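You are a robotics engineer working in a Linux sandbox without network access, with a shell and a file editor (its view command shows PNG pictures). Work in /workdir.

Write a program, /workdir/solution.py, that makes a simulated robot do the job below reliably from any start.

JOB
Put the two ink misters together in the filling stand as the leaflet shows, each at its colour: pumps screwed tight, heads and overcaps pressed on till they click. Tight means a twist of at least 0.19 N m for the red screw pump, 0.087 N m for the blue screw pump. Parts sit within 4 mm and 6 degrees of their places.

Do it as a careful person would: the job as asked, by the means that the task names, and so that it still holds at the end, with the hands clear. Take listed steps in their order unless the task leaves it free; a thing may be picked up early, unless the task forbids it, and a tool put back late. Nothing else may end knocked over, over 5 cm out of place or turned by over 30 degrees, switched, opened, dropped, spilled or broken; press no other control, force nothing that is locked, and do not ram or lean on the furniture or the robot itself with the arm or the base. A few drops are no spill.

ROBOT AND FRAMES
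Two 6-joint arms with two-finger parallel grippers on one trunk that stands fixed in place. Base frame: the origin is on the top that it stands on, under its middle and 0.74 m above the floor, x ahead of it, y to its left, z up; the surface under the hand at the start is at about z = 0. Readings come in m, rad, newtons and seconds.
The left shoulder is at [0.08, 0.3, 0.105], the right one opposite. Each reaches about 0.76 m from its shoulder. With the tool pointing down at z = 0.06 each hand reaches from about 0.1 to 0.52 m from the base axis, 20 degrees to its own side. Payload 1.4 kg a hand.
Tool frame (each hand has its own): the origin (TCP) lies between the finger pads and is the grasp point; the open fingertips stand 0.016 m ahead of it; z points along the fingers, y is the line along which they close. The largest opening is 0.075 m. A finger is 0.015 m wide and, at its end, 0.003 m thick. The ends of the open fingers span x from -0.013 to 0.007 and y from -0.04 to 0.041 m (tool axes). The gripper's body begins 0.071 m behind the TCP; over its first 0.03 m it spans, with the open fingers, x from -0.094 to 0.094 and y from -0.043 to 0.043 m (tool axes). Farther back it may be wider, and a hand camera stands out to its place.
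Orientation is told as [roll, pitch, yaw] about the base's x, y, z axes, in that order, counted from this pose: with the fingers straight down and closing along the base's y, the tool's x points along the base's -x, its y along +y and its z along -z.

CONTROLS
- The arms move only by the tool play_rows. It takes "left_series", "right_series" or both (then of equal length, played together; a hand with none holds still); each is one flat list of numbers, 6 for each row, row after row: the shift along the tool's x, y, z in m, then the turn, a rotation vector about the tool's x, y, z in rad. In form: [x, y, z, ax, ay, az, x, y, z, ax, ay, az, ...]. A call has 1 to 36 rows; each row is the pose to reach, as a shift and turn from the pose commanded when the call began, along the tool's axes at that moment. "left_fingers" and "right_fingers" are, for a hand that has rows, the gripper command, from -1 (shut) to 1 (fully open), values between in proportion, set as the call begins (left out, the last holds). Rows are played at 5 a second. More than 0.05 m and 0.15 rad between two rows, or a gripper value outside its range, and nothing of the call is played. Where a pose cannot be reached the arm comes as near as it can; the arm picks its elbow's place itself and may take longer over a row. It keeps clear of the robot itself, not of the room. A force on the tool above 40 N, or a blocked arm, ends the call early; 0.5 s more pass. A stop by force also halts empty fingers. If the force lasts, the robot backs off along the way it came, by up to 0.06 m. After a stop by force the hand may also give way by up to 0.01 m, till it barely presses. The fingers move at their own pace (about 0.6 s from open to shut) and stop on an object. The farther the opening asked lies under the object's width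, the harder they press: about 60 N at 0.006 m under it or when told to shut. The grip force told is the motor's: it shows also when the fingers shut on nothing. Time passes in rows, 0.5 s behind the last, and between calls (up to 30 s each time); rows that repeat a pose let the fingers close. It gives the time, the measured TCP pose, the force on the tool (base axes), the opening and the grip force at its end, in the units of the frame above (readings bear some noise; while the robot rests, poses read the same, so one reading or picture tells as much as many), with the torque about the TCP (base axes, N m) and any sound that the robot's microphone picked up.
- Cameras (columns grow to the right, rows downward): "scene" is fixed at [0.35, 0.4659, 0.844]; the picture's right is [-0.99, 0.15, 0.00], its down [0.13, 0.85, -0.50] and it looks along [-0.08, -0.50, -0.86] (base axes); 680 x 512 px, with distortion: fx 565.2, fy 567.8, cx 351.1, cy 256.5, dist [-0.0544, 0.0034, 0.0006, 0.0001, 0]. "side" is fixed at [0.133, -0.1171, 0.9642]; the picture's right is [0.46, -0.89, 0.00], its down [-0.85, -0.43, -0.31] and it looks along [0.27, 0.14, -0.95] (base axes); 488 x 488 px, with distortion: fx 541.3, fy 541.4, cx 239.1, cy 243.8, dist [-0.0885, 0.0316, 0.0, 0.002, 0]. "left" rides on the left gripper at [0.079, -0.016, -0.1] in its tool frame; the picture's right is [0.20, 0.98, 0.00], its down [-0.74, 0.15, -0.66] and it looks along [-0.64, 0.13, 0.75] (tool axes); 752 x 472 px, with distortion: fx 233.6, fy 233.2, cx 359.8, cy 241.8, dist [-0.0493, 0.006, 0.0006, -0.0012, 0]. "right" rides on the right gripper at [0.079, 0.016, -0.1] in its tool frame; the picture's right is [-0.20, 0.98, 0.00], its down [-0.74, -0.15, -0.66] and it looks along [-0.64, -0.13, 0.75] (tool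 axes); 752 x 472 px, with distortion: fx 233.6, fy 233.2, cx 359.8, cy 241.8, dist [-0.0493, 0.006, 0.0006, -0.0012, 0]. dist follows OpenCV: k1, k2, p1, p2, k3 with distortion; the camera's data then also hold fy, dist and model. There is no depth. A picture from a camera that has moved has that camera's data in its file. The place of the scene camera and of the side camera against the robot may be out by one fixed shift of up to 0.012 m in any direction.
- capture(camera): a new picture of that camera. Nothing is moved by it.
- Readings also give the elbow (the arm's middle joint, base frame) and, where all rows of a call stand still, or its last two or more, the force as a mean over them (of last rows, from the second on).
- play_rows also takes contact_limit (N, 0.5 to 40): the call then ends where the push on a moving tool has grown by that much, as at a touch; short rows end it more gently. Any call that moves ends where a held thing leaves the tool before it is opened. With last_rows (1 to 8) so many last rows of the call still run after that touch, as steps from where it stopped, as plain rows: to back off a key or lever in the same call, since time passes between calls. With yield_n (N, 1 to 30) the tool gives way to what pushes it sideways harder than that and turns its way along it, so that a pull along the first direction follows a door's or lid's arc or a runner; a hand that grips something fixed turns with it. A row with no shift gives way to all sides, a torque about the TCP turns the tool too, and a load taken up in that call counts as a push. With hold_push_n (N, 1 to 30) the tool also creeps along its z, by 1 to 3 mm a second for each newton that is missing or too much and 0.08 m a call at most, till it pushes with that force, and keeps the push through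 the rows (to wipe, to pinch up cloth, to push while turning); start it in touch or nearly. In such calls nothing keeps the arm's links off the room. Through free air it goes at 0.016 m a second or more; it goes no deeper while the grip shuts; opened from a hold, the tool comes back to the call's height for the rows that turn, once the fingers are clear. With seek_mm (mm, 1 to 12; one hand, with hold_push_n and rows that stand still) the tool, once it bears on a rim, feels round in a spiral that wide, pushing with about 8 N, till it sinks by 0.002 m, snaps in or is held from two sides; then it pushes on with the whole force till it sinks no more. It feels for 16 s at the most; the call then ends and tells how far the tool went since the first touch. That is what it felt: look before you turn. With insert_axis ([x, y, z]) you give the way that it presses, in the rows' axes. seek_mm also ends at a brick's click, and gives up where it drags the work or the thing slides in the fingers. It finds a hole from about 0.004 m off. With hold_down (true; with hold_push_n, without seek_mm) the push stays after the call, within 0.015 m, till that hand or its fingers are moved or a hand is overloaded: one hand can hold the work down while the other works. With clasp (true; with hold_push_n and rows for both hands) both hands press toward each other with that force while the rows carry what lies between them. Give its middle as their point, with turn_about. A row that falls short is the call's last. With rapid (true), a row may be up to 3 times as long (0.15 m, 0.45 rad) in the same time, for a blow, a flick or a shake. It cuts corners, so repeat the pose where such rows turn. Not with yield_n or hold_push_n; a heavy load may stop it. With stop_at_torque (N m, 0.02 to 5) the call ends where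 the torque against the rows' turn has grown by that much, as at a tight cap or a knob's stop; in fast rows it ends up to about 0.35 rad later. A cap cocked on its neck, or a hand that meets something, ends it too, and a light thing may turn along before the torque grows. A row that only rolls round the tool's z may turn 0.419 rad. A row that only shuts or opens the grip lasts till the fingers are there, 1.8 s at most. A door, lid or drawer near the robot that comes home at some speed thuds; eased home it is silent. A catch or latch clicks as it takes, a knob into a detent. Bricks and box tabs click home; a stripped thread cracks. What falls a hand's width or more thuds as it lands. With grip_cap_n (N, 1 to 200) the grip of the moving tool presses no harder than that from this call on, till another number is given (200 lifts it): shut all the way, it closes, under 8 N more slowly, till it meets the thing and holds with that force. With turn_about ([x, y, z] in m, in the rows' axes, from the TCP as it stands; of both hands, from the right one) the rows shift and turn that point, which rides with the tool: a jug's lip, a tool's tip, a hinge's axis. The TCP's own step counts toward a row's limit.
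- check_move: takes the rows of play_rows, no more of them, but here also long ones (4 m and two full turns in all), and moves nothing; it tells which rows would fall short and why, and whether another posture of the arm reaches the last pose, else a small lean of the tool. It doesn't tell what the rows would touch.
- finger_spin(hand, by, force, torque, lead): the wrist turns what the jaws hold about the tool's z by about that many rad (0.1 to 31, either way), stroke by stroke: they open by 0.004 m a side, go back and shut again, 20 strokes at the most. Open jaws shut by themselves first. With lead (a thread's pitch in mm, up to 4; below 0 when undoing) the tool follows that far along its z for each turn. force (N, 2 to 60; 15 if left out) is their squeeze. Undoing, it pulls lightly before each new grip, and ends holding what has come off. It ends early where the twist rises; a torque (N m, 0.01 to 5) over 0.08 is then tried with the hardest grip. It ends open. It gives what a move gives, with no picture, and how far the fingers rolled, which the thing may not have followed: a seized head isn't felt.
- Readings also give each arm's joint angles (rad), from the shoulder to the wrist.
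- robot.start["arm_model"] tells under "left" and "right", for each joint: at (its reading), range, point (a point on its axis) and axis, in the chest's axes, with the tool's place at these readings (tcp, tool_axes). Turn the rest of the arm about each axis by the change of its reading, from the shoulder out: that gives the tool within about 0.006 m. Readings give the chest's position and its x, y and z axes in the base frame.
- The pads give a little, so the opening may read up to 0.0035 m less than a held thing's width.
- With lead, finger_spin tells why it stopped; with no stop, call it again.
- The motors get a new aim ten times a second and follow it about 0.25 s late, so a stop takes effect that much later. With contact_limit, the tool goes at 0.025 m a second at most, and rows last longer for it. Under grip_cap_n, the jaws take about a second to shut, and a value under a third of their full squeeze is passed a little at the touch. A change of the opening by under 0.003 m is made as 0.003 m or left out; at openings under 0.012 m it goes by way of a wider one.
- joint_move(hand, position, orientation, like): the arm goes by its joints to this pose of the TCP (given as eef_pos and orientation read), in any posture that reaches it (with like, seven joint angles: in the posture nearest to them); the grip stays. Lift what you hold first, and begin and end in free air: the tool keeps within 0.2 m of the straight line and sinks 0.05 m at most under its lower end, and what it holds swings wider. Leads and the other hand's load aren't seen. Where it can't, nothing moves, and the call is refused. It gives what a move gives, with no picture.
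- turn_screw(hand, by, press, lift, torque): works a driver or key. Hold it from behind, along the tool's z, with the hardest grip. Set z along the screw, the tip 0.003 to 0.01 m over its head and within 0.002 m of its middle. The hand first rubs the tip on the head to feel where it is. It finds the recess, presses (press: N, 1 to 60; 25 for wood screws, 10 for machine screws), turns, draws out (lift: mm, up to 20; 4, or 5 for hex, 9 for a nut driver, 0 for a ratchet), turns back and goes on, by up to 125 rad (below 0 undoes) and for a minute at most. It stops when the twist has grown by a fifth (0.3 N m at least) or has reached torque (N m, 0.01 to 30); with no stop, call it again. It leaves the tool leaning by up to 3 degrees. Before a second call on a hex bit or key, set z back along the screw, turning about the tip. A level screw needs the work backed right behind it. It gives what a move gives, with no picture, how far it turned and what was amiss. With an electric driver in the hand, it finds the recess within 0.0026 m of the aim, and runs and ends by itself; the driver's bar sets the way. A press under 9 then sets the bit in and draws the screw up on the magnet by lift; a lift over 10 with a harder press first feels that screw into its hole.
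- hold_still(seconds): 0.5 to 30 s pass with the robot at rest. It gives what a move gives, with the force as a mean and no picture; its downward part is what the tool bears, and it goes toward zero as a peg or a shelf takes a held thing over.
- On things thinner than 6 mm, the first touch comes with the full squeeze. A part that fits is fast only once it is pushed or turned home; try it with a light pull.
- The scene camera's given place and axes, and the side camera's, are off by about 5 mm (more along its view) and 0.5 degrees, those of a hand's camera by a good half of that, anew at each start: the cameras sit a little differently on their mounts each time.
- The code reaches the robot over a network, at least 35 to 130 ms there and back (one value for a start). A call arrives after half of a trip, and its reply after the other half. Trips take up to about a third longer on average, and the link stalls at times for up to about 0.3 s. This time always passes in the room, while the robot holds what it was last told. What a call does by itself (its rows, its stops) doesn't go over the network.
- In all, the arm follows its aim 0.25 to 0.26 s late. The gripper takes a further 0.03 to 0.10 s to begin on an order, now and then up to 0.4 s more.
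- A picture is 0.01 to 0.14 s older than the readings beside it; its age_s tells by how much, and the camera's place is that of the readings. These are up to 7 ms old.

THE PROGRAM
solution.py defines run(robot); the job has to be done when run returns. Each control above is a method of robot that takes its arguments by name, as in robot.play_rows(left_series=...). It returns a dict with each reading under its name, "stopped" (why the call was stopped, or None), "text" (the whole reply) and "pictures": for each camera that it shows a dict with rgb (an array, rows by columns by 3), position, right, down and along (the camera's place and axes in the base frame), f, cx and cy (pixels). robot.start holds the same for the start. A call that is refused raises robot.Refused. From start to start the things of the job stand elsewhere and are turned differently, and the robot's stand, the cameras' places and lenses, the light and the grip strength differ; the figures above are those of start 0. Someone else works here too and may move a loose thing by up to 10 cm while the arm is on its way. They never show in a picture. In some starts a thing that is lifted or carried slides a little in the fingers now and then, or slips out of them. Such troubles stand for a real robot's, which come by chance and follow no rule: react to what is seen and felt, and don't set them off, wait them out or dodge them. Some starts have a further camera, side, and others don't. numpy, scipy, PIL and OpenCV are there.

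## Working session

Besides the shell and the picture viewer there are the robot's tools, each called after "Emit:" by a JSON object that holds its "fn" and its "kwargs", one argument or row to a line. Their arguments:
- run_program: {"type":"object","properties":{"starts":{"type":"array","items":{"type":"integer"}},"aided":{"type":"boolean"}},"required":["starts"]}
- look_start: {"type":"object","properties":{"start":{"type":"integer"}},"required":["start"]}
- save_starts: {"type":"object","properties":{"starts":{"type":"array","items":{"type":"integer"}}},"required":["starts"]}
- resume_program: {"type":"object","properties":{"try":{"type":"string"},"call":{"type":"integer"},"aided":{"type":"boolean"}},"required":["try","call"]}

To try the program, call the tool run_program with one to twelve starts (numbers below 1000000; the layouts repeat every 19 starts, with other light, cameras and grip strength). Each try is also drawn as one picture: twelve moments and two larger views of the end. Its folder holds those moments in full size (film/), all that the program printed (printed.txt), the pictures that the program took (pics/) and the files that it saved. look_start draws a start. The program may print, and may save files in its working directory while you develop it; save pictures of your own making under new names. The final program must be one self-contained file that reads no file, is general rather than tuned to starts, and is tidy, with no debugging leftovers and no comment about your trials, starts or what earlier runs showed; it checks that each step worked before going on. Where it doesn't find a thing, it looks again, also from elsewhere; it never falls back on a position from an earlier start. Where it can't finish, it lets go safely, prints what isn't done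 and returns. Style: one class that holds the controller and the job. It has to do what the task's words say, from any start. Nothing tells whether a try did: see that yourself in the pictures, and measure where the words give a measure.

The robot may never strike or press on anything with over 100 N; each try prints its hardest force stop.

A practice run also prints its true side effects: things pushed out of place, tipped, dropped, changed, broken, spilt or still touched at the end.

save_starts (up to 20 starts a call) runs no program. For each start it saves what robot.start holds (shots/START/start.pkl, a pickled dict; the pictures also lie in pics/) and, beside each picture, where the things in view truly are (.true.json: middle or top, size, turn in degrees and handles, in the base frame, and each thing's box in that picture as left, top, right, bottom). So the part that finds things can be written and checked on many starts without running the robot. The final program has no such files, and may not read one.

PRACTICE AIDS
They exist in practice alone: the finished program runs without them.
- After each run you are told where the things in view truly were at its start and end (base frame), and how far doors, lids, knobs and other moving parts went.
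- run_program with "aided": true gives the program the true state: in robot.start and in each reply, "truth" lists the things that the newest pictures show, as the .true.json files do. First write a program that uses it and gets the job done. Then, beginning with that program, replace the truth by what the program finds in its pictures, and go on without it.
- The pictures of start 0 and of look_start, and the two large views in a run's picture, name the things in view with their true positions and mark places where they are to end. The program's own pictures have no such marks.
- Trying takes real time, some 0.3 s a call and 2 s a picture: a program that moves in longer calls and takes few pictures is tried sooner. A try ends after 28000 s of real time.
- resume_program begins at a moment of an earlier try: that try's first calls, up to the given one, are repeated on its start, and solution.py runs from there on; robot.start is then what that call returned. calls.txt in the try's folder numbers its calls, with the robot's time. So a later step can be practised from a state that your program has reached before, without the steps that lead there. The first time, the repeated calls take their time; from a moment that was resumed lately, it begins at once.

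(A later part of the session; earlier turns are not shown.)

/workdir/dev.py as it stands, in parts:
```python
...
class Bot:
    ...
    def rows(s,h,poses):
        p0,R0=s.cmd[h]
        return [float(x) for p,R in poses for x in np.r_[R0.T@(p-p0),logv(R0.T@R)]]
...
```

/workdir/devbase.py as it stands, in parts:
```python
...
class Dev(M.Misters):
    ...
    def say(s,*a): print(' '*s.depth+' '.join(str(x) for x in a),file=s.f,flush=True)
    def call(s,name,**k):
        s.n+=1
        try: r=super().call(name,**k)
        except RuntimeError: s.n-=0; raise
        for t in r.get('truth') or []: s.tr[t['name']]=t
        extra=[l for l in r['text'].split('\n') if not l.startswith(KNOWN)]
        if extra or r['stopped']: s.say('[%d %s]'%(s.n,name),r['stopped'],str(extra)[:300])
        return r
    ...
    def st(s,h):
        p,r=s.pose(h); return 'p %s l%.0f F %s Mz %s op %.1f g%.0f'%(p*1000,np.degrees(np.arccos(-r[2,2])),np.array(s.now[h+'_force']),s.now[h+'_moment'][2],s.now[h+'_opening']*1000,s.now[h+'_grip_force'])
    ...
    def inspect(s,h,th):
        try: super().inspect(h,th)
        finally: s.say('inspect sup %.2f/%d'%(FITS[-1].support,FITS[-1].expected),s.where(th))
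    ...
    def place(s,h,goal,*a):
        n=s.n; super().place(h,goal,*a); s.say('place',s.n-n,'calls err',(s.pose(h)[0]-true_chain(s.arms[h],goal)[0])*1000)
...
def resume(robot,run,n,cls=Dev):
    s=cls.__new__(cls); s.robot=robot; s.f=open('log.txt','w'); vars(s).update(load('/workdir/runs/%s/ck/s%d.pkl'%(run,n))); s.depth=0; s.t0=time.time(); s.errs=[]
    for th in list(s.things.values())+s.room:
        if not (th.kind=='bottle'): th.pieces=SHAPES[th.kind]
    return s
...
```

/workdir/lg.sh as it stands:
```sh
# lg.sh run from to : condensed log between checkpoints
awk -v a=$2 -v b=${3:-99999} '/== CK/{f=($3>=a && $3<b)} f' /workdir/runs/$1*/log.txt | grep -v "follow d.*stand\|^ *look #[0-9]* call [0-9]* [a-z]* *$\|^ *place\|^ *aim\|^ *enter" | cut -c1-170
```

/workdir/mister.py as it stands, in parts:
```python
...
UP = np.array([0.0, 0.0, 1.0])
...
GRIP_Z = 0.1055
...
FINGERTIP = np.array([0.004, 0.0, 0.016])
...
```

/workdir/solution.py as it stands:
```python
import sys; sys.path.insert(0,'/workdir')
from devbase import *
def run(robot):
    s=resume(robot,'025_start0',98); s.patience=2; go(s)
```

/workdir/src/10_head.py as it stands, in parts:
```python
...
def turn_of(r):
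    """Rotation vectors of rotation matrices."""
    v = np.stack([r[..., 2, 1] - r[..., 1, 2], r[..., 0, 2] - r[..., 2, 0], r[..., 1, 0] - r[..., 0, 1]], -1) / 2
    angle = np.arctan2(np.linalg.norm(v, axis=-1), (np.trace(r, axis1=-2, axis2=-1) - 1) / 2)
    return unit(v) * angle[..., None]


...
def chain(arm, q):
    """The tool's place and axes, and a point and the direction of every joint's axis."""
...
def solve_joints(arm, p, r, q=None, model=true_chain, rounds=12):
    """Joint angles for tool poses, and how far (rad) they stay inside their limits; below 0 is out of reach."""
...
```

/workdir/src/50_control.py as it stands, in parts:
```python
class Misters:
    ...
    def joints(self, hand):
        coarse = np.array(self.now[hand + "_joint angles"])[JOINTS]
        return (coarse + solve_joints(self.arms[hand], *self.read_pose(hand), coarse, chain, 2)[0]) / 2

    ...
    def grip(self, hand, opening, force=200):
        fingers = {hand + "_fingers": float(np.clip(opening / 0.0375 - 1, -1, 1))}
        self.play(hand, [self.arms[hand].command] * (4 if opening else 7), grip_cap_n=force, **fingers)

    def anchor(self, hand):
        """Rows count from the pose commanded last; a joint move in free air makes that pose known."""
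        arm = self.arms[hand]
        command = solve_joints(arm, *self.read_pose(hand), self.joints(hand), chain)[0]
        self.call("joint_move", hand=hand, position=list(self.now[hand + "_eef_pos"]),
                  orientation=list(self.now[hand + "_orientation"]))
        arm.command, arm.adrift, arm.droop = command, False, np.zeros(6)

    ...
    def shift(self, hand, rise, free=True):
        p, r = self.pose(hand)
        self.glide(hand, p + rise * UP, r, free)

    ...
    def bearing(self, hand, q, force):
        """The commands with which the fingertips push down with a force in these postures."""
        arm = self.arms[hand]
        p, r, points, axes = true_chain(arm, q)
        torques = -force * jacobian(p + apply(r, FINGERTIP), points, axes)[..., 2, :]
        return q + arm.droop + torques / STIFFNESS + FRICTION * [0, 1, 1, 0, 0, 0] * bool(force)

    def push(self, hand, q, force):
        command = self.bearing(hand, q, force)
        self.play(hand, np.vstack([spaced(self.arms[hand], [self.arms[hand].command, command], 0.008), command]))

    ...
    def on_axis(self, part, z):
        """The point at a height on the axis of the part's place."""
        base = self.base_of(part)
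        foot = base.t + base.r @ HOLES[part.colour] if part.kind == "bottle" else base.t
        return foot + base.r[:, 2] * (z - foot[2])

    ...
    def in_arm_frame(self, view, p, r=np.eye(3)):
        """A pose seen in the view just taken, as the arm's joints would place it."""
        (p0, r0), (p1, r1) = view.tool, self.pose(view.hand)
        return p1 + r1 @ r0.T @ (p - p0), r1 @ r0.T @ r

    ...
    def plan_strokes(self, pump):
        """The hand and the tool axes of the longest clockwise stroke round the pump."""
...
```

```bash
cd /workdir && sh lg.sh 027 131 223 | tail -18; echo; sh lg.sh 027 272 449 | tail -44 | grep -v "follow\|glide"; echo;  sh lg.sh 027 449 | grep -v "follow d.*bottle"
```

```text
 stroke 198 left red_pump . 8 0.3 -> 0.05 p [263.9  60.9 125.6] l14 F [-1.4  1.4 -0.8] Mz -0.01 op 46.0 g0
 follow d [0.3 1.1 0. ] sup 0.90/54 red bottle [266.6  62.5  12. ] t0.1 TRUE [267.2  63.2  12. ] t0 y56
 inspect sup 0.84/44 red pump [266.6  62.7  90.3] t0.1 TRUE [267.2  63.2  89.5] t0 y-46
  grip 201 left 0 30 p [266.9  62.4 123.2] l15 F [-0.1  0.4  0. ] Mz -0.01 op 18.0 g28
  push 202 left . 8 p [266.5  61.8 122.5] l15 F [ 0.1 -1.1 13.3] Mz 0.02 op 18.0 g28
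  push 208 left . 0 p [267.7  64.8 122.7] l14 F [-0.2 -0.1  0.3] Mz -0.02 op 18.0 g28
  grip 209 left 0.046 p [267.7  64.8 122.7] l14 F [0.4 0.1 0.5] Mz 0.0 op 46.0 g0
 stroke 210 left red_pump . 8 0.3 -> 0.16 p [264.3  62.9 124.7] l14 F [-1.9  1.7 -1.1] Mz -0.01 op 46.0 g0
 follow d [0.2 0.5 0. ] sup 0.88/54 red bottle [266.8  63.   12. ] t0.1 TRUE [267.2  63.2  12. ] t0 y-84
 inspect sup 0.80/46 red pump [266.8  63.1  90.1] t0.1 TRUE [267.2  63.2  89.5] t0 y166
  grip 214 left 0 200 p [266.8  63.1 123.4] l15 F [-1.   0.7  0.2] Mz 0.0 op 18.0 g60
  push 215 left . 27 p [264.9  64.1 116.8] l15 F [-0.4  0.9 26.2] Mz 0.03 op 18.0 g60
  push 219 left . 0 p [265.2  63.7 123.4] l15 F [-0.9  1.3  1.3] Mz -0.04 op 18.0 g60
  grip 220 left 0.046 p [265.3  63.7 122.9] l15 F [ 0.   0.5 -0.9] Mz -0.01 op 46.0 g0
 stroke 221 left red_pump . 27 0.3 -> 0.3 p [263.8  63.2 125.2] l14 F [-1.   2.  -1.3] Mz -0.06 op 46.0 g0
 follow d [-0.3  0.7  0. ] sup 0.90/55 red bottle [266.5  63.7  12. ] t0.1 TRUE [267.2  64.2  12. ] t0 y-110
 inspect sup 0.80/46 red pump [266.6  63.9  89.9] t0.1 TRUE [267.2  64.2  88.5] t0 y123
 glide 223 err [ 0.1  0.7 -0.1] p [263.9  63.9 158.8] l14 F [-2.   1.3 -1.2] Mz 0.02 op 46.0 g0

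  grip 364 left 0.046 p [357.3  61.2 123.4] l14 F [-0.2  0.1  0.5] Mz -0.01 op 46.0 g0
 stroke 365 left blue_pump . 8 0.197 -> 0.07 p [355.6  56.8 128.1] l15 F [-1.4  2.1 -0.9] Mz -0.03 op 46.0 g0
 inspect sup 0.81/44 blue pump [356.7  59.6  90. ] t0.1 TRUE [357.2  60.2  88.5] t0 y-175
  grip 370 left 0 200 p [355.8  58.6 123.1] l15 F [-0.4  0.2  0.8] Mz 0.02 op 18.0 g60
  push 371 left . 17.73 p [355.3  59.1 120.9] l15 F [ 0.2 -0.1 17.4] Mz 0.0 op 18.0 g60
  push 380 left . 0 p [356.6  60.5 122.9] l15 F [-0.2  1.3  1.2] Mz -0.03 op 18.0 g60
  grip 381 left 0.046 p [356.7  60.6 122.9] l15 F [ 0.3 -0.1 -0.3] Mz -0.04 op 46.0 g0
 stroke 382 left blue_pump . 17.73 0.197 -> 0.16 p [354.3  59.3 127. ] l15 F [-2.3  2.3 -1.2] Mz -0.03 op 46.0 g0
 inspect sup 0.83/44 blue pump [356.3  57.8  89.7] t0.1 TRUE [357.2  58.2  88.5] t0 y67
  grip 387 left 0 200 p [356.1  57.6 121.9] l15 F [-0.9  0.2 -0.1] Mz -0.02 op 18.0 g60
  push 388 left . 21.73 p [355.5  58.6 119.1] l15 F [-1.1  0.  21.7] Mz -0.01 op 18.0 g60
  push 397 left . 0 p [356.9  60.  121.9] l14 F [-0.5  0.2  2.8] Mz -0.04 op 18.0 g60
  grip 398 left 0.046 p [356.7  59.8 121.9] l14 F [0.6 0.3 0.4] Mz -0.01 op 46.0 g0
 stroke 399 left blue_pump . 21.73 0.197 -> 0.16 p [355.1  57.4 127.3] l15 F [-1.7  1.7 -2. ] Mz 0.01 op 46.0 g0
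 inspect sup 0.80/44 blue pump [356.5  59.4  89.8] t0.1 TRUE [357.2  59.2  88.5] t0 y-51
  grip 404 left 0 200 p [357.   59.  123.1] l15 F [-0.1  0.2  0.2] Mz -0.01 op 18.0 g60
  push 405 left . 25.73 p [355.3  60.7 118. ] l15 F [ 0.7 -0.2 26. ] Mz 0.04 op 18.0 g60
  push 414 left . 0 p [355.6  58.6 122.8] l15 F [ 1.6 -0.8  3.8] Mz -0.01 op 18.0 g60
  grip 415 left 0.046 p [355.8  58.7 122.9] l15 F [-0.1  0.1  0.2] Mz -0.02 op 46.0 g0
 stroke 416 left blue_pump . 25.73 0.197 -> 0.15 p [355.1  58.1 129.6] l15 F [-2.5  2.2 -0.4] Mz -0.04 op 46.0 g0
 inspect sup 0.83/44 blue pump [355.5  57.8  89.7] t0.0 TRUE [356.2  58.2  88.5] t0 y-170
  grip 422 left 0 200 p [355.   57.2 123.1] l15 F [-0.5  0.3  0.4] Mz -0.02 op 18.0 g60
  push 423 left . 29.73 p [352.9  58.  114.3] l14 F [ 1.  -0.6 28.1] Mz 0.0 op 18.0 g60
  push 432 left . 0 p [355.8  58.7 122.4] l15 F [-0.9  1.6  2.3] Mz 0.0 op 18.0 g60
  grip 433 left 0.046 p [356.1  59.  122.8] l15 F [0.  0.1 0.3] Mz 0.01 op 46.0 g0
 stroke 434 left blue_pump . 29.73 0.197 -> 0.18 p [353.2  57.6 128.4] l15 F [-1.9  1.6 -1. ] Mz 0.02 op 46.0 g0
 inspect sup 0.82/43 blue pump [356.3  57.1  89.8] t0.1 TRUE [357.2  57.2  88.5] t0 y71
  grip 438 left 0 200 p [354.5  56.1 122.3] l15 F [ 0.4  0.3 -0.6] Mz -0.01 op 18.0 g60
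  push 439 left . 33 p [352.9  57.5 113.3] l14 F [ 0.6 -0.9 31.8] Mz 0.01 op 18.0 g60
  push 445 left . 0 p [355.   59.1 122.2] l14 F [-1.2  2.1  0.4] Mz -0.03 op 18.0 g60
  grip 446 left 0.046 p [353.8  61.1 122. ] l14 F [0.8 0.3 1.6] Mz -0.05 op 46.4 g0
 stroke 447 left blue_pump . 33 0.197 -> 0.2 p [353.9  55.4 128.5] l15 F [-2.5  1.9 -1.4] Mz -0.02 op 46.4 g0
 inspect sup 0.78/44 blue pump [356.7  58.1  89.8] t0.1 TRUE [357.2  58.2  88.5] t0 y-2

== CK 449 t=1158 real 744 red head
tell_ends red_head
== CK 449 t=1158 real 744 red head
pick red_head
 grip 450 left 0.03 p [356.1  56.1 159.9] l15 F [-2.7  1.6 -1.7] Mz 0.01 op 30.4 g0
 fly 451 left . p [348.4 -34.8  63.9] l9 F [-1.7  1.1 -0.6] Mz 0.02 op 30.4 g0
 follow d [-0. -0. -0.] sup 0.85/42 red head [344.1 -37.8   8. ] t0.0 TRUE [344.2 -37.8   8.5] t0 y-115
 glide 453 err [ 0.2 -0.2  3.4] p [346.  -37.   48.8] l10 F [0.1 0.5 0.9] Mz -0.01 op 30.4 g0
 follow d [ 0.2  0.1 -0. ] sup 0.86/46 red head [344.3 -37.8   8. ] t0.0 TRUE [344.2 -37.8   8.5] t0 y-115
 glide 456 err [-0.6 -0.3  2.3] p [345.6 -37.5  30.3] l10 F [ 0.1 -0.2  1.9] Mz 0.02 op 30.4 g0
 follow d [ 0.2 -0.1 -0. ] sup 0.78/50 red head [344.5 -37.8   8. ] t0.0 TRUE [344.2 -37.8   8.5] t0 y-115
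 glide 458 err [-1.2 -0.3  1. ] p [345.4 -36.9  28.7] l10 F [-0.3  0.   1.2] Mz 0.02 op 30.4 g0
 follow d [-0.1  0.1 -0. ] sup 0.69/50 red head [344.4 -37.7   8. ] t0.0 TRUE [344.2 -37.8   8.5] t0 y-115
 grip 460 left 0 30 p [345.3 -36.7  28.6] l10 F [-0.4  0.3  1.3] Mz -0.01 op 13.2 g26
 glide 462 err [-0.9 -0.1  1.6] p [344.4 -36.7  59.4] l10 F [-1.9  0.4 -1.6] Mz 0.01 op 13.2 g27
== CK 462 t=1188 real 768 red head
put
 fly 463 left . p [265.1  60.7 163.4] l10 F [ 1.6 -1.5  0.5] Mz 0.02 op 13.2 g27
   hold sup 0.68 0.70 0.70 0.68 0.13 /36 red head [264.4  59.5 142.7] t0.8 TRUE [265.1  59.2 142.5] t1 y-16
   glide 465 err [-0.5 -0.   2.1] p [265.9  66.5 147.8] l11 F [ 1.8 -1.4  1.3] Mz 0.02 op 13.2 g26
   hold SLID [-0.2  0.3  2.4] [ 0.  -2.4  0.1] sup 0.56 0.62 0.67 0.46 0.34 /30 red head [268.   64.7 122.8] t3.6 TRUE [267.1  65.2 124.5] t1 y-16
   hold sup 0.67 0.66 0.63 0.49 0.34 /31 red head [266.5  66.  124.6] t1.1 TRUE [266.1  66.2 126.5] t1 y-16
   hold sup 0.61 0.58 0.62 0.51 0.33 /29 red head [266.1  65.2 124.8] t0.9 TRUE [266.1  65.2 126.5] t1 y-16
  swing 476 left [ 2.3 -0.2 22.9] 0.01383 p [266.9  64.7 136.5] l6 F [-1.2  1.5  1.8] Mz 0.02 op 13.2 g27
  hold sup 0.58 0.62 0.55 0.51 0.00 /20 red head [266.6  64.6 113.4] t1.2 TRUE [266.8  64.3 115.5] t3 y-16
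 push 478 left . 8 p [267.4  65.5 135.2] l6 F [ 0.7 -1.3  8.5] Mz 0.02 op 13.2 g26
  [479 play_rows] None ['heard: snap']
 push 479 left . 14 p [267.3  65.  134.1] l6 F [-0.1  0.1 16.2] Mz -0.03 op 13.2 g26
 push 480 left . 0 p [267.   64.4 134.9] l7 F [-0.8  0.6 -1.2] Mz 0.0 op 13.2 g26
 release
  grip 481 left 0.03 p [266.6  64.7 135.3] l6 F [-0.2  0.5 -1. ] Mz 0.0 op 30.0 g0
  glide 482 err [ 0.7 -0.1 -0. ] p [267.3  64.6 164.4] l6 F [-2.4  1.5 -1.2] Mz 0.01 op 30.0 g0
 inspect sup 0.81/24 red head [265.9  65.  114.5] t0.1 TRUE [266.2  64.2 114.5] t0 y-16
== CK 483 t=1250 real 827 red head
== CK 483 t=1250 real 827 blue head
tell_ends blue_head
== CK 483 t=1250 real 827 blue head
pick blue_head
 grip 484 left 0.022 p [267.6  64.6 164.7] l6 F [-1.   0.9 -0.6] Mz -0.01 op 22.0 g0
 fly 485 left . p [279.2 260.6  65.2] l20 F [ 0.  -0.9  0.9] Mz -0.02 op 22.0 g0
 follow d [ 0.1  0.1 -0. ] sup 0.86/45 blue head [282.1 266.    8. ] t0.0 TRUE [282.2 266.2   8.5] t0 y109
 glide 487 err [-0.7 -0.3 -2.4] p [278.  264.7  43.1] l20 F [-0.2 -0.3  0.8] Mz 0.0 op 22.0 g0
 follow d [-0.1 -0.  -0. ] sup 0.83/48 blue head [282. 266.   8.] t0.0 TRUE [282.2 266.2   8.5] t0 y109
 glide 491 err [-0.8  0.3 -1.5] p [277.3 264.9  25.8] l20 F [-0.1 -0.2  1. ] Mz 0.03 op 22.0 g0
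 follow d [0. 0. 0.] sup 0.60/51 blue head [282. 266.   8.] t0.0 TRUE [282.2 266.2   8.5] t0 y109
!!  the blue head isn't seen where it was
recover
 push 493 left . 0 p [277.6 264.9  25.5] l20 F [0.  0.5 0. ] Mz -0.04 op 22.0 g0
 grip 494 left 0.022 p [277.6 264.9  25.5] l20 F [-0.5 -0.5  0.2] Mz 0.06 op 22.0 g0
 glide 495 err [ 0.4  1.1 -0.3] p [278. 266.  57.] l20 F [-0.1  0.3 -1.7] Mz 0.03 op 22.0 g0
== CK 495 t=1281 real 847 blue head
look_at [281.1 265.6  15. ]
 fly 496 left . p [246.5 305.5 139. ] l34 F [1.1 0.2 1.1] Mz 0.07 op 22.0 g0
found blue head [282.  266.1   8. ] t0.0 TRUE [282.2 266.2   8.5] t0 y109
pick blue_head
 grip 498 left 0.022 p [246.2 305.3 139.1] l34 F [1.4 0.1 1.4] Mz 0.07 op 22.0 g0
 fly 499 left . p [280.7 268.5  61.9] l21 F [0.2 0.  1.1] Mz -0.03 op 22.0 g0
 follow d [-0.1  0.1 -0. ] sup 0.88/46 blue head [281.8 266.3   8. ] t0.0 TRUE [282.2 266.2   8.5] t0 y109
 glide 501 err [-0.3  0.3 -1.4] p [279.1 269.8  44.4] l20 F [-0.1 -0.6  1. ] Mz -0.01 op 22.0 g0
 follow d [-0.1  0.  -0. ] sup 0.86/48 blue head [281.8 266.3   8. ] t0.0 TRUE [282.2 266.2   8.5] t0 y109
 glide 504 err [-1.4  0.5 -0.3] p [277.8 269.7  27.1] l20 F [-0.7  0.   1.2] Mz -0.03 op 22.0 g0
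 follow d [0. 0. 0.] sup 0.60/51 blue head [281.8 266.3   8. ] t0.0 TRUE [282.2 266.2   8.5] t0 y109
!!  the blue head isn't seen where it was
Traceback (most recent call last):
  File "/workdir/devbase.py", line 64, in advance
    try: super().advance(part)
         ~~~~~~~~~~~~~~~^^^^^^
  File "/workdir/mister.py", line 1539, in advance
    self.pick(part)
    ~~~~~~~~~^^^^^^
  File "/workdir/devbase.py", line 92, in f
    try: r=base(s,*a,**k)
           ~~~~^^^^^^^^^^
  File "/workdir/mister.py", line 1239, in pick
    self.follow(part, view)
    ~~~~~~~~~~~^^^^^^^^^^^^
  File "/workdir/devbase.py", line 71, in follow
    try: super().follow(th,view)
         ~~~~~~~~~~~~~~^^^^^^^^^
  File "/workdir/mister.py", line 1078, in follow
    raise RuntimeError(f"the {name_of(thing)} isn't seen where it was")
RuntimeError: the blue head isn't seen where it was

During handling of the above exception, another exception occurred:

Traceback (most recent call last):
  File "/workdir/devbase.py", line 106, in go
    try: s.work()
         ~~~~~~^^
  File "/workdir/mister.py", line 1580, in work
    self.install(kind)
    ~~~~~~~~~~~~^^^^^^
  File "/workdir/mister.py", line 1565, in install
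    self.advance(self.current)
    ~~~~~~~~~~~~^^^^^^^^^^^^^^
  File "/workdir/devbase.py", line 65, in advance
    except RuntimeError as e: s.say('!! ',e); s.errs.append('%d:%s'%(s.n,e)); assert len(s.errs)<s.patience,'patience'; raise
                                                                                     ^^^^^^^^^^^^^^^^^^^^^^
AssertionError: patience
```

```bash
cd /workdir && grep "blue bottle \[\|inspect.*blue pump\|heard" runs/027_start0/log.txt | tail -28 | sed 's/\[[^]]*\] t[0-9.]* TRUE//; s/follow d \[[^]]*\]//' | cut -c1-100 | paste - - ; for r in 013 014 015 016 018; do echo "--- $r"; grep -c . runs/${r}_start0/log.txt; done; tail -n +3 runs/018_start0/solution.py | cut -c1-200 | head -40
```

```text
 inspect sup 0.82/46 blue pump  [356.2  58.2  94.5] t0 y-60	  sup 0.79/51 blue bottle  [356.2  58.2  12. ] t0 y-114
 inspect sup 0.81/44 blue pump  [356.2  58.2  94.5] t0 y-60	  sup 0.82/55 blue bottle  [357.2  58.2  12. ] t0 y-124
 inspect sup 0.80/47 blue pump  [357.2  58.2  94.5] t0 y-179	  sup 0.83/55 blue bottle  [357.2  58.2  12. ] t0 y-132
 inspect sup 0.84/45 blue pump  [357.2  58.2  93.5] t0 y62	  sup 0.83/55 blue bottle  [357.2  58.2  12. ] t0 y-140
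 inspect sup 0.83/44 blue pump  [357.2  58.2  92.5] t0 y-57	  sup 0.82/54 blue bottle  [357.2  58.2  12. ] t0 y-149
 inspect sup 0.80/45 blue pump  [357.2  58.2  91.5] t0 y-177	  sup 0.84/54 blue bottle  [357.2  58.2  12. ] t0 y-157
 inspect sup 0.84/43 blue pump  [357.2  58.2  90.5] t0 y64	  sup 0.84/54 blue bottle  [357.2  58.2  12. ] t0 y-166
 inspect sup 0.83/43 blue pump  [357.2  58.2  89.5] t0 y-55	  sup 0.86/54 blue bottle  [357.2  60.2  12. ] t0 y123
 inspect sup 0.81/44 blue pump  [357.2  60.2  88.5] t0 y-175	  sup 0.82/55 blue bottle  [357.2  58.2  12. ] t0 y12
 inspect sup 0.83/44 blue pump  [357.2  58.2  88.5] t0 y67	  sup 0.85/54 blue bottle  [357.2  59.2  12. ] t0 y-106
 inspect sup 0.80/44 blue pump  [357.2  59.2  88.5] t0 y-51	  sup 0.81/54 blue bottle  [356.2  58.2  12. ] t0 y135
 inspect sup 0.83/44 blue pump  [356.2  58.2  88.5] t0 y-170	  sup 0.82/53 blue bottle  [357.2  57.2  12. ] t0 y16
 inspect sup 0.82/43 blue pump  [357.2  57.2  88.5] t0 y71	  sup 0.85/54 blue bottle  [357.2  58.2  12. ] t0 y-57
 inspect sup 0.78/44 blue pump  [357.2  58.2  88.5] t0 y-2	  [479 play_rows] None ['heard: snap']
--- 013
50
--- 014
48
--- 015
24
--- 016
48
--- 018
55
def run(robot):
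    b=resume(robot,'015_start0',Lab); h='left'; a=b.arms[h]; b.chatty=0
    W=np.array([-0.005,0,0])
    try:
        H=np.array([0.2703,0.0625,0.0])+W
        r=hand_pose(-0.8,0.3)
        T=lambda P,z,r=r:np.r_[P[:2],z]-0.008*r[:,2]
        Q=lambda P,z,r=r:solve_joints(a,T(P,z,r),r)[0]
        b.go(h,T(H,0.15),hand_pose(-1.6,0.3)); b.anchor(h); b.go(h,T(H,0.15),r); b.look(h)
        D=np.array([0.349,-0.038,0])+W
        b.go(h,T(D,0.14),r); b.go(h,T(D,0.04),r); b.place(h,Q(D,0.04)); b.look(h)
        b.place(h,Q(D,0.021),0.0007); b.rep(h,T(D,0.021),r); b.look(h)
        b.grip(h,0,25,7); b.rep(h); b.look(h,False); b.tell('red spray head',cam=None)
        p,r1=b.pose(h); foot=r1.T@(np.r_[D[:2],0.008]-p); b.say('foot',foot*1000)
        b.go(h,T(D,0.15),r); b.go(h,T(H,0.15),r)
        for off in ([0,0],):
            tgt=np.r_[H[:2]+off,0.119]
            q=solve_joints(a,tgt-r@foot,r)[0]; q[1]-=0.012; b.place(h,q,0.0015); d=b.trim(h,foot,tgt); b.look(h); b.tell('red s',cam=None)
            for k in range(3):
                b.swing(h,d+0.005 if k==0 else 0.006); p,r1=b.pose(h); b.say('foot at',(p+r1@foot-tgt)*1000,b.now[h+'_force']); b.look(h,False); b.tell('red s',cam=None)
            for N in (6,10,14,18,22,26):
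                p,r1=b.pose(h); q=solve_joints(a,np.r_[tgt[:2],(p+r1@foot)[2]]-r@foot,r)[0]
                c=q+b.bias(h,q,[0,0,-N,0,0,0])+a.droop
                b.play({h:np.vstack([b.rows_through(h,[c],0.004),c])}); p,r1=b.pose(h); b.say('foot at',N,(p+r1@foot-tgt)*1000,b.now[h+'_force'])
                b.look(h,False); b.tell('red spray head',cam=None)
        b.play({h:b.rows_through(h,[b.joints(h)],0.01)})
        b.grip(h,0.04,35,3); b.go(h,T(H,0.15),r); b.look(h); b.tell('red s',cam=None)
    finally: b.dump()
```

```bash
cd /workdir && cat > solution.py <<'E'
import sys; sys.path.insert(0,'/workdir')
from devbase import *
def run(robot):
    s=resume(robot,'027_start0',131); s.now.update(robot.start); h='left'; a=s.arms[h]; s.n=211
    a.command=s.joints(h); s.arms['right'].parked=True
    pump=s.things['pump','red']; pump.t[2]=0.09
    try:
        s.shift(h,0.02); s.anchor(h); s.inspect(h,pump)
        _,axes=s.plan_strokes(pump)
        for T in (0.06,0.1,0.14,0.18,0.22,0.26,0.32):
            tips=s.in_arm_frame(s.views[-1],s.on_axis(pump,GRIP_Z+0.001))[0]; way=solve_joints(a,tips-axes@FINGERTIP,axes)[0]
            s.place(h,way[0]); s.grip(h,0,200); s.push(h,way[0],31)
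            c=s.bearing(h,way[:6],31); rows=np.vstack([np.linspace(x,y,5)[1:] for x,y in zip(c,c[1:])])
            (p0,r0),(p,r)=chain(a,a.command)[:2],chain(a,rows)[:2]; t0=s.now['time_s']; q0=s.joints(h)
            rep=s.call('play_rows',left_series=np.c_[(p-p0)@r0,turn_of(r0.T@r)].ravel().tolist(),stop_at_torque=T)
            q=s.joints(h); k=np.abs(rows[:,5]-c[0,5]-(q[5]-q0[5])).argmin()
            s.say('T',T,'dt %.1f'%(s.now['time_s']-t0),'row',k,'M',s.now[h+'_moment'],s.st(h))
            a.command=rows[k] if rep['stopped'] else rows[-1]
            if s.now[h+'_force'][2]<12: a.command=q
            s.push(h,s.joints(h),0); s.grip(h,0.046); s.shift(h,0.02,False); s.anchor(h); s.place(h,solve_joints(a,tips+0.015*UP-axes[0]@FINGERTIP,axes[0])[0],0.003); s.inspect(h,pump)
            y={n:t['yaw'] for n,t in s.tr.items()}; s.say('REL',(y['red screw pump']-y['red spray bottle'])%360,y['red spray bottle'])
    except Exception: traceback.print_exc(file=s.f)
E
```

```text
(no output)
```

Emit:
{"fn": "resume_program", "kwargs": {
  "try": "027_start0",
  "call": 113,
  "aided": true
}}

```text
start 0: the program ran to its end; ended at 274 s after 3 calls; force stops 0; side effects: mister red pump is still touched; picture: runs/028_start0/film.png
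truly, at the start (base frame, m): filling stand middle [0.315, 0.053, 0.023], turned -2.0 degrees; red spray bottle middle [0.323, -0.105, 0.051], turned 79.0 degrees; blue spray bottle middle [0.385, 0.134, 0.051], turned -104.0 degrees; red screw pump middle [0.425, -0.173, 0.066], turned -90.0 degrees; red spray head middle [0.349, -0.038, 0.015], turned -115.0 degrees; red overcap middle [0.366, 0.292, 0.021], turned -88.0 degrees; blue screw pump middle [0.425, -0.107, 0.066], turned -90.0 degrees; blue spray head middle [0.287, 0.266, 0.015], turned 109.0 degrees; blue overcap middle [0.473, -0.001, 0.021], turned 166.0 degrees; pump rack middle [0.425, -0.14, 0.045], turned -90.0 degrees; mister project board middle [0.355, 0.1, 0.004], turned -90.0 degrees; mister leaflet middle [0.629, 0.09, 0.133], turned -91.0 degrees; folded teal t-shirt middle [0.326, -0.704, 0.01], turned -91.0 degrees; folded teal t-shirt middle [0.321, -0.709, 0.03], turned -89.0 degrees
truly, at the end (base frame, m): filling stand middle [0.315, 0.053, 0.023], turned -2.0 degrees; red spray bottle middle [0.27, 0.062, 0.055], turned 108.0 degrees; blue spray bottle middle [0.361, 0.059, 0.055], turned -114.0 degrees; red screw pump middle [0.275, 0.065, 0.174], turned -21.0 degrees; red spray head middle [0.349, -0.038, 0.015], turned -115.0 degrees; red overcap middle [0.366, 0.292, 0.021], turned -88.0 degrees; blue screw pump middle [0.425, -0.107, 0.066], turned -90.0 degrees; blue spray head middle [0.287, 0.266, 0.015], turned 109.0 degrees; blue overcap middle [0.473, -0.001, 0.021], turned 166.0 degrees; mister project board middle [0.355, 0.1, 0.004], turned -90.0 degrees; pump rack middle [0.425, -0.14, 0.045], turned -90.0 degrees; mister leaflet middle [0.629, 0.09, 0.133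], turned -91.0 degrees
```

```bash
cd /workdir && sed -n '1,3p;112,114p;210,212p' runs/027_start0/calls.txt; wc -l runs/027_start0/calls.txt; grep "^T\|REL\|play_rows\|push\|Error" runs/028*/log.txt | cut -c1-260 | head -50
```

```text
1 1.4 s play_rows
2 2.8 s play_rows
3 3.6 s joint_move
112 266.6 s play_rows
113 271.2 s play_rows
114 271.3 s capture
210 524.0 s play_rows
211 524.1 s capture
212 530.4 s play_rows
505 runs/027_start0/calls.txt
Traceback (most recent call last):
RuntimeError: the red pump isn't seen on its place
```

Emit:
{"fn": "resume_program", "kwargs": {
  "try": "027_start0",
  "call": 211,
  "aided": true
}}

```text
start 0: the program ran to its end; ended at 744 s after 86 calls; force stops 0; side effects: none; picture: runs/029_start0/film.png
truly, at the start (base frame, m): filling stand middle [0.315, 0.053, 0.023], turned -2.0 degrees; red spray bottle middle [0.323, -0.105, 0.051], turned 79.0 degrees; blue spray bottle middle [0.385, 0.134, 0.051], turned -104.0 degrees; red screw pump middle [0.425, -0.173, 0.066], turned -90.0 degrees; red spray head middle [0.349, -0.038, 0.015], turned -115.0 degrees; red overcap middle [0.366, 0.292, 0.021], turned -88.0 degrees; blue screw pump middle [0.425, -0.107, 0.066], turned -90.0 degrees; blue spray head middle [0.287, 0.266, 0.015], turned 109.0 degrees; blue overcap middle [0.473, -0.001, 0.021], turned 166.0 degrees; pump rack middle [0.425, -0.14, 0.045], turned -90.0 degrees; mister project board middle [0.355, 0.1, 0.004], turned -90.0 degrees; mister leaflet middle [0.629, 0.09, 0.133], turned -91.0 degrees; folded teal t-shirt middle [0.326, -0.704, 0.01], turned -91.0 degrees; folded teal t-shirt middle [0.321, -0.709, 0.03], turned -89.0 degrees
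truly, at the end (base frame, m): filling stand middle [0.315, 0.053, 0.023], turned -3.0 degrees; red spray bottle middle [0.27, 0.064, 0.055], turned -148.0 degrees; blue spray bottle middle [0.361, 0.059, 0.055], turned -114.0 degrees; red screw pump middle [0.27, 0.064, 0.072], turned 93.0 degrees; red spray head middle [0.349, -0.038, 0.015], turned -115.0 degrees; red overcap middle [0.366, 0.292, 0.021], turned -88.0 degrees; blue screw pump middle [0.425, -0.107, 0.066], turned -90.0 degrees; blue spray head middle [0.287, 0.266, 0.015], turned 109.0 degrees; blue overcap middle [0.473, -0.001, 0.021], turned 166.0 degrees; mister project board middle [0.355, 0.1, 0.004], turned -90.0 degrees; pump rack middle [0.425, -0.14, 0.045], turned -90.0 degrees; mister leaflet middle [0.629, 0.09, 0.133], turned -91.0 degrees; folded teal t-shirt middle [0.321, -0.709, 0.03], turned -89.0 degrees; folded teal t-shirt middle [0.326, -0.704, 0.01], turned -91.0 degrees
```

```bash
cd /workdir && grep "^T\|REL\|play_rows\|Error" runs/029*/log.txt | cut -c1-300 | head -50
```

```text
[221 play_rows] stopped in row 3 (left hand): the torque grew by the amount asked; the commanded pose is now the measured one ['stopped in row 3 (left hand): the torque grew by the amount asked; the commanded pose is now the measured one']
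T 0.06 dt 1.2 row 0 M [-0.01, -0.01, -0.06] p [266.5  62.8 121.8] l15 F [0.4 0.4 5. ] Mz -0.06 op 18.0 g60
REL 249.0 -84.0
[233 play_rows] stopped in row 3 (left hand): the torque grew by the amount asked; the commanded pose is now the measured one ['stopped in row 3 (left hand): the torque grew by the amount asked; the commanded pose is now the measured one']
T 0.1 dt 1.2 row 0 M [-0.03, 0.0, -0.05] p [265.8  62.5 122.9] l15 F [0. 0. 5.] Mz -0.05 op 18.0 g60
REL 249.0 -85.0
[244 play_rows] stopped in row 6 (left hand): the torque grew by the amount asked; the commanded pose is now the measured one ['stopped in row 6 (left hand): the torque grew by the amount asked; the commanded pose is now the measured one']
T 0.14 dt 2.4 row 3 M [0.02, -0.04, 0.03] p [265.   63.3 121.7] l15 F [-0.2 -0.3  5.4] Mz 0.03 op 18.0 g60
REL 248.0 -92.0
[255 play_rows] stopped in row 5 (left hand): the torque grew by the amount asked; the commanded pose is now the measured one ['stopped in row 5 (left hand): the torque grew by the amount asked; the commanded pose is now the measured one']
T 0.18 dt 1.9 row 2 M [0.05, -0.01, 0.0] p [263.8  63.4 121.9] l15 F [-1.2  0.3  4.8] Mz 0.0 op 18.4 g60
REL 249.0 -97.0
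[267 play_rows] stopped in row 11 (left hand): the torque grew by the amount asked; the commanded pose is now the measured one ['stopped in row 11 (left hand): the torque grew by the amount asked; the commanded pose is now the measured one']
T 0.22 dt 3.7 row 7 M [-0.04, -0.04, -0.04] p [264.6  63.2 122.8] l15 F [-0.5  1.   5.6] Mz -0.04 op 18.4 g60
REL 246.0 -108.0
[279 play_rows] stopped in row 7 (left hand): the torque grew by the amount asked; the commanded pose is now the measured one ['stopped in row 7 (left hand): the torque grew by the amount asked; the commanded pose is now the measured one']
T 0.26 dt 3.1 row 4 M [0.0, -0.04, -0.02] p [264.   63.6 122.2] l15 F [0.1 0.6 4. ] Mz -0.02 op 18.0 g61
REL 245.0 -117.0
T 0.32 dt 7.8 row 18 M [-0.16, -0.08, 0.24] p [262.3  65.7 116.7] l14 F [ 0.5 -0.4 32.1] Mz 0.24 op 18.4 g60
REL 241.0 -148.0
```

```bash
cd /workdir && for r in 014 015 016; do echo "--- $r"; tail -n +3 runs/${r}_start0/solution.py | cut -c1-220 | head -26; python3 - <<E
import re,ast
M=None
for l in open('runs/${r}_start0/log.txt'):
    if l.strip().startswith('Y '):
        d=ast.literal_eval(l.strip()[2:]); y={x[0]:x[1] for x in d}; print('   rel',(y['pump']-y['bottle'])%360,'bottle',y['bottle'],M); M=None
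    elif ' M ' in l: M=re.sub(r'.* F ','F ',l.strip())[:60]
E
done 2>&1 | cut -c1-200
```

```text
--- 014
def run(robot):
    b=resume(robot,'012_start0',Lab); h='left'; b.sync(h); a=b.arms[h]
    W=np.array([-0.005,0,0])
    try:
        H=np.array([0.271,0.0628,0.0])+W
        z=0.112
        def Q(hd,z): 
            r=hand_pose(hd,0.26); return solve_joints(a,H+[0,0,z-0.008]-0.008*r[...,2],r)[0]
        for N in (0,4,8,14,20,20):
            b.settle(h,[Q(x,z) for x in np.linspace(-0.85,0.1,5)],1.5); b.rep(h)
            b.grip(h,0,35,6); b.yaws(h)
            q=b.joints(h); c=q+b.bias(h,q,[0,0,-N,0,0,0])+(N>0)*FRICTION*np.sign(b.bias(h,q,[0,0,-N,0,0,0]))*[0,1,1,0,0,0]
            b.play({h:np.vstack([b.rows_through(h,[c],0.01),c,c])}); b.rep(h)
            for h0,h1 in ((0.1,-0.6),(-0.6,-1.3)):
                qs=Q(np.linspace(h0,h1,12)[1:],z)
                b.play({h:qs+b.bias(h,qs,[0,0,-N,0,0,0])+(N>0)*FRICTION*np.sign(b.bias(h,qs,[0,0,-N,0,0,0]))*[0,1,1,0,0,0]}); b.rep(h); b.say('   defl',(a.command-b.joints(h))*1000)
            b.yaws(h)
            b.play({h:b.rows_through(h,[b.joints(h)],0.01)})
            b.grip(h,0.04,35,3)
    finally: b.dump()
   rel 205.0 bottle 104.0 F [0.1, 0.7, 0.1] M [-0.02, -0.01, -0.05] op 0.0448 0.1
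   rel 186.0 bottle 44.0 F [0.1, -0.5, 2.7] M [0.0, 0.03, 0.03] op 0.026 35.5
   rel 186.0 bottle 44.0 F [0.8, -1.2, 0.6] M [0.06, 0.03, 0.02] op 0.04 0.0
   rel 112.0 bottle 39.0 F [0.5, -0.4, 8.8] M [-0.03, 0.08, 0.04] op 0.0256 35.3
   rel 111.0 bottle 39.0 F [-1.1, 0.0, -2.2] M [-0.01, 0.01, -0.03] op 0.0396 0.2
   rel 41.0 bottle 31.0 F [-0.8, 1.0, 10.7] M [-0.1, -0.01, 0.04] op 0.026 35.4
   rel 41.0 bottle 30.0 F [0.1, 0.1, -0.4] M [-0.01, 0.0, 0.01] op 0.04 0.0
   rel 326.0 bottle 27.0 F [-0.4, 1.2, 17.4] M [-0.03, 0.21, 0.05] op 0.026 35.2
   rel 325.0 bottle 27.0 F [-0.8, 0.3, 0.8] M [-0.01, 0.01, -0.02] op 0.04 0.0
   rel 250.0 bottle 23.0 F [0.2, -0.1, 22.1] M [-0.07, 0.21, 0.04] op 0.026 35.8
   rel 250.0 bottle 23.0 F [0.3, 0.2, 0.0] M [0.02, 0.01, 0.01] op 0.04 0.0
   rel 185.0 bottle 9.0 F [-1.9, 0.3, 22.5] M [-0.1, -0.24, 0.06] op 0.0264 35.9
--- 015
def run(robot):
    b=resume(robot,'014_start0',Lab); h='left'; a=b.arms[h]
    W=np.array([-0.005,0,0])
    try:
        H=np.array([0.271,0.0628,0.0])+W
        z=0.110
        def Q(hd,z): 
            r=hand_pose(hd,0.26); return solve_joints(a,H+[0,0,z-0.008]-0.008*r[...,2],r)[0]
        for N in (16,)*6:
            b.settle(h,[Q(x,z) for x in np.linspace(-1.3,0.2,5)],1.5)
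            b.grip(h,0,35,6)
            q=b.joints(h); c=q+b.bias(h,q,[0,0,-N,0,0,0])+(N>0)*FRICTION*np.sign(b.bias(h,q,[0,0,-N,0,0,0]))*[0,1,1,0,0,0]
            b.play({h:np.vstack([b.rows_through(h,[c],0.01),c,c])})
            for h0,h1 in ((0.2,-0.4),(-0.4,-1.0),(-1.0,-1.6)):
                qs=Q(np.linspace(h0,h1,8)[1:],z)
                b.play({h:qs+b.bias(h,qs,[0,0,-N,0,0,0])+(N>0)*FRICTION*np.sign(b.bias(h,qs,[0,0,-N,0,0,0]))*[0,1,1,0,0,0]}); b.say('   ',b.n,(a.command-b.joints(h))*1000,b.now[h+'_force'],b.now[h+'_m
            b.yaws(h)
            b.play({h:b.rows_through(h,[b.joints(h)],0.01)})
            b.grip(h,0.04,35,3); z-=0.0006
    finally: b.dump()
   rel 95.0 bottle -3.0 None
   rel 0.0 bottle -10.0 None
   rel 264.0 bottle -15.0 None
   rel 214.0 bottle -66.0 None
   rel 212.0 bottle -164.0 None
   rel 212.0 bottle 95.0 None
--- 016
def run(robot):
    b=resume(robot,'015_start0',Lab); h='left'; a=b.arms[h]; b.chatty=1
    W=np.array([-0.005,0,0])
    try:
        H=np.array([0.2703,0.0622,0.0])+W
        r=hand_pose(-0.8,0.3)
        T=lambda P,z,r=r:np.r_[P[:2],z]-0.008*r[:,2]
        b.go(h,T(H,0.15),hand_pose(-1.6,0.3)); b.go(h,T(H,0.15),r,True); b.look(h)
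        D=np.array([0.349,-0.038,0])+W
        b.go(h,T(D,0.14),r); b.go(h,T(D,0.04),r,True); b.look(h); b.tell('red spray head',cam=None)
        b.glide(h,T(D,0.019),r,0.005); b.settle(h,b.line(h,T(D,0.019),r),1.4); b.rep(h,T(D,0.019),r); b.look(h)
        b.grip(h,0,25,7); b.rep(h); b.look(h,False); b.tell('red spray head',cam=None)
        b.go(h,T(D,0.15),r); b.go(h,T(H,0.135),r,True); b.look(h); b.tell('red s',cam=None)
        q0=solve_joints(a,T(H,0.128),r)[0]
        b.glide(h,T(H,0.128),r,0.003); b.rep(h,T(H,0.128),r)
        for N in (3,6,9,12,15,18,22,26):
            q=solve_joints(a,T(H,b.pose(h)[0][2]-0.0076),r)[0]
            c=q+b.bias(h,q,[0,0,-N,0,0,0])
            b.play({h:np.vstack([b.rows_through(h,[c],0.004),c])}); b.rep(h)
            b.look(h,False); b.tell('red spray head',cam=None)
        b.play({h:b.rows_through(h,[b.joints(h)],0.01)})
        b.grip(h,0.04,35,3); b.go(h,T(H,0.15),r,True); b.look(h); b.tell('red s',cam=None)
    finally: b.dump()
```

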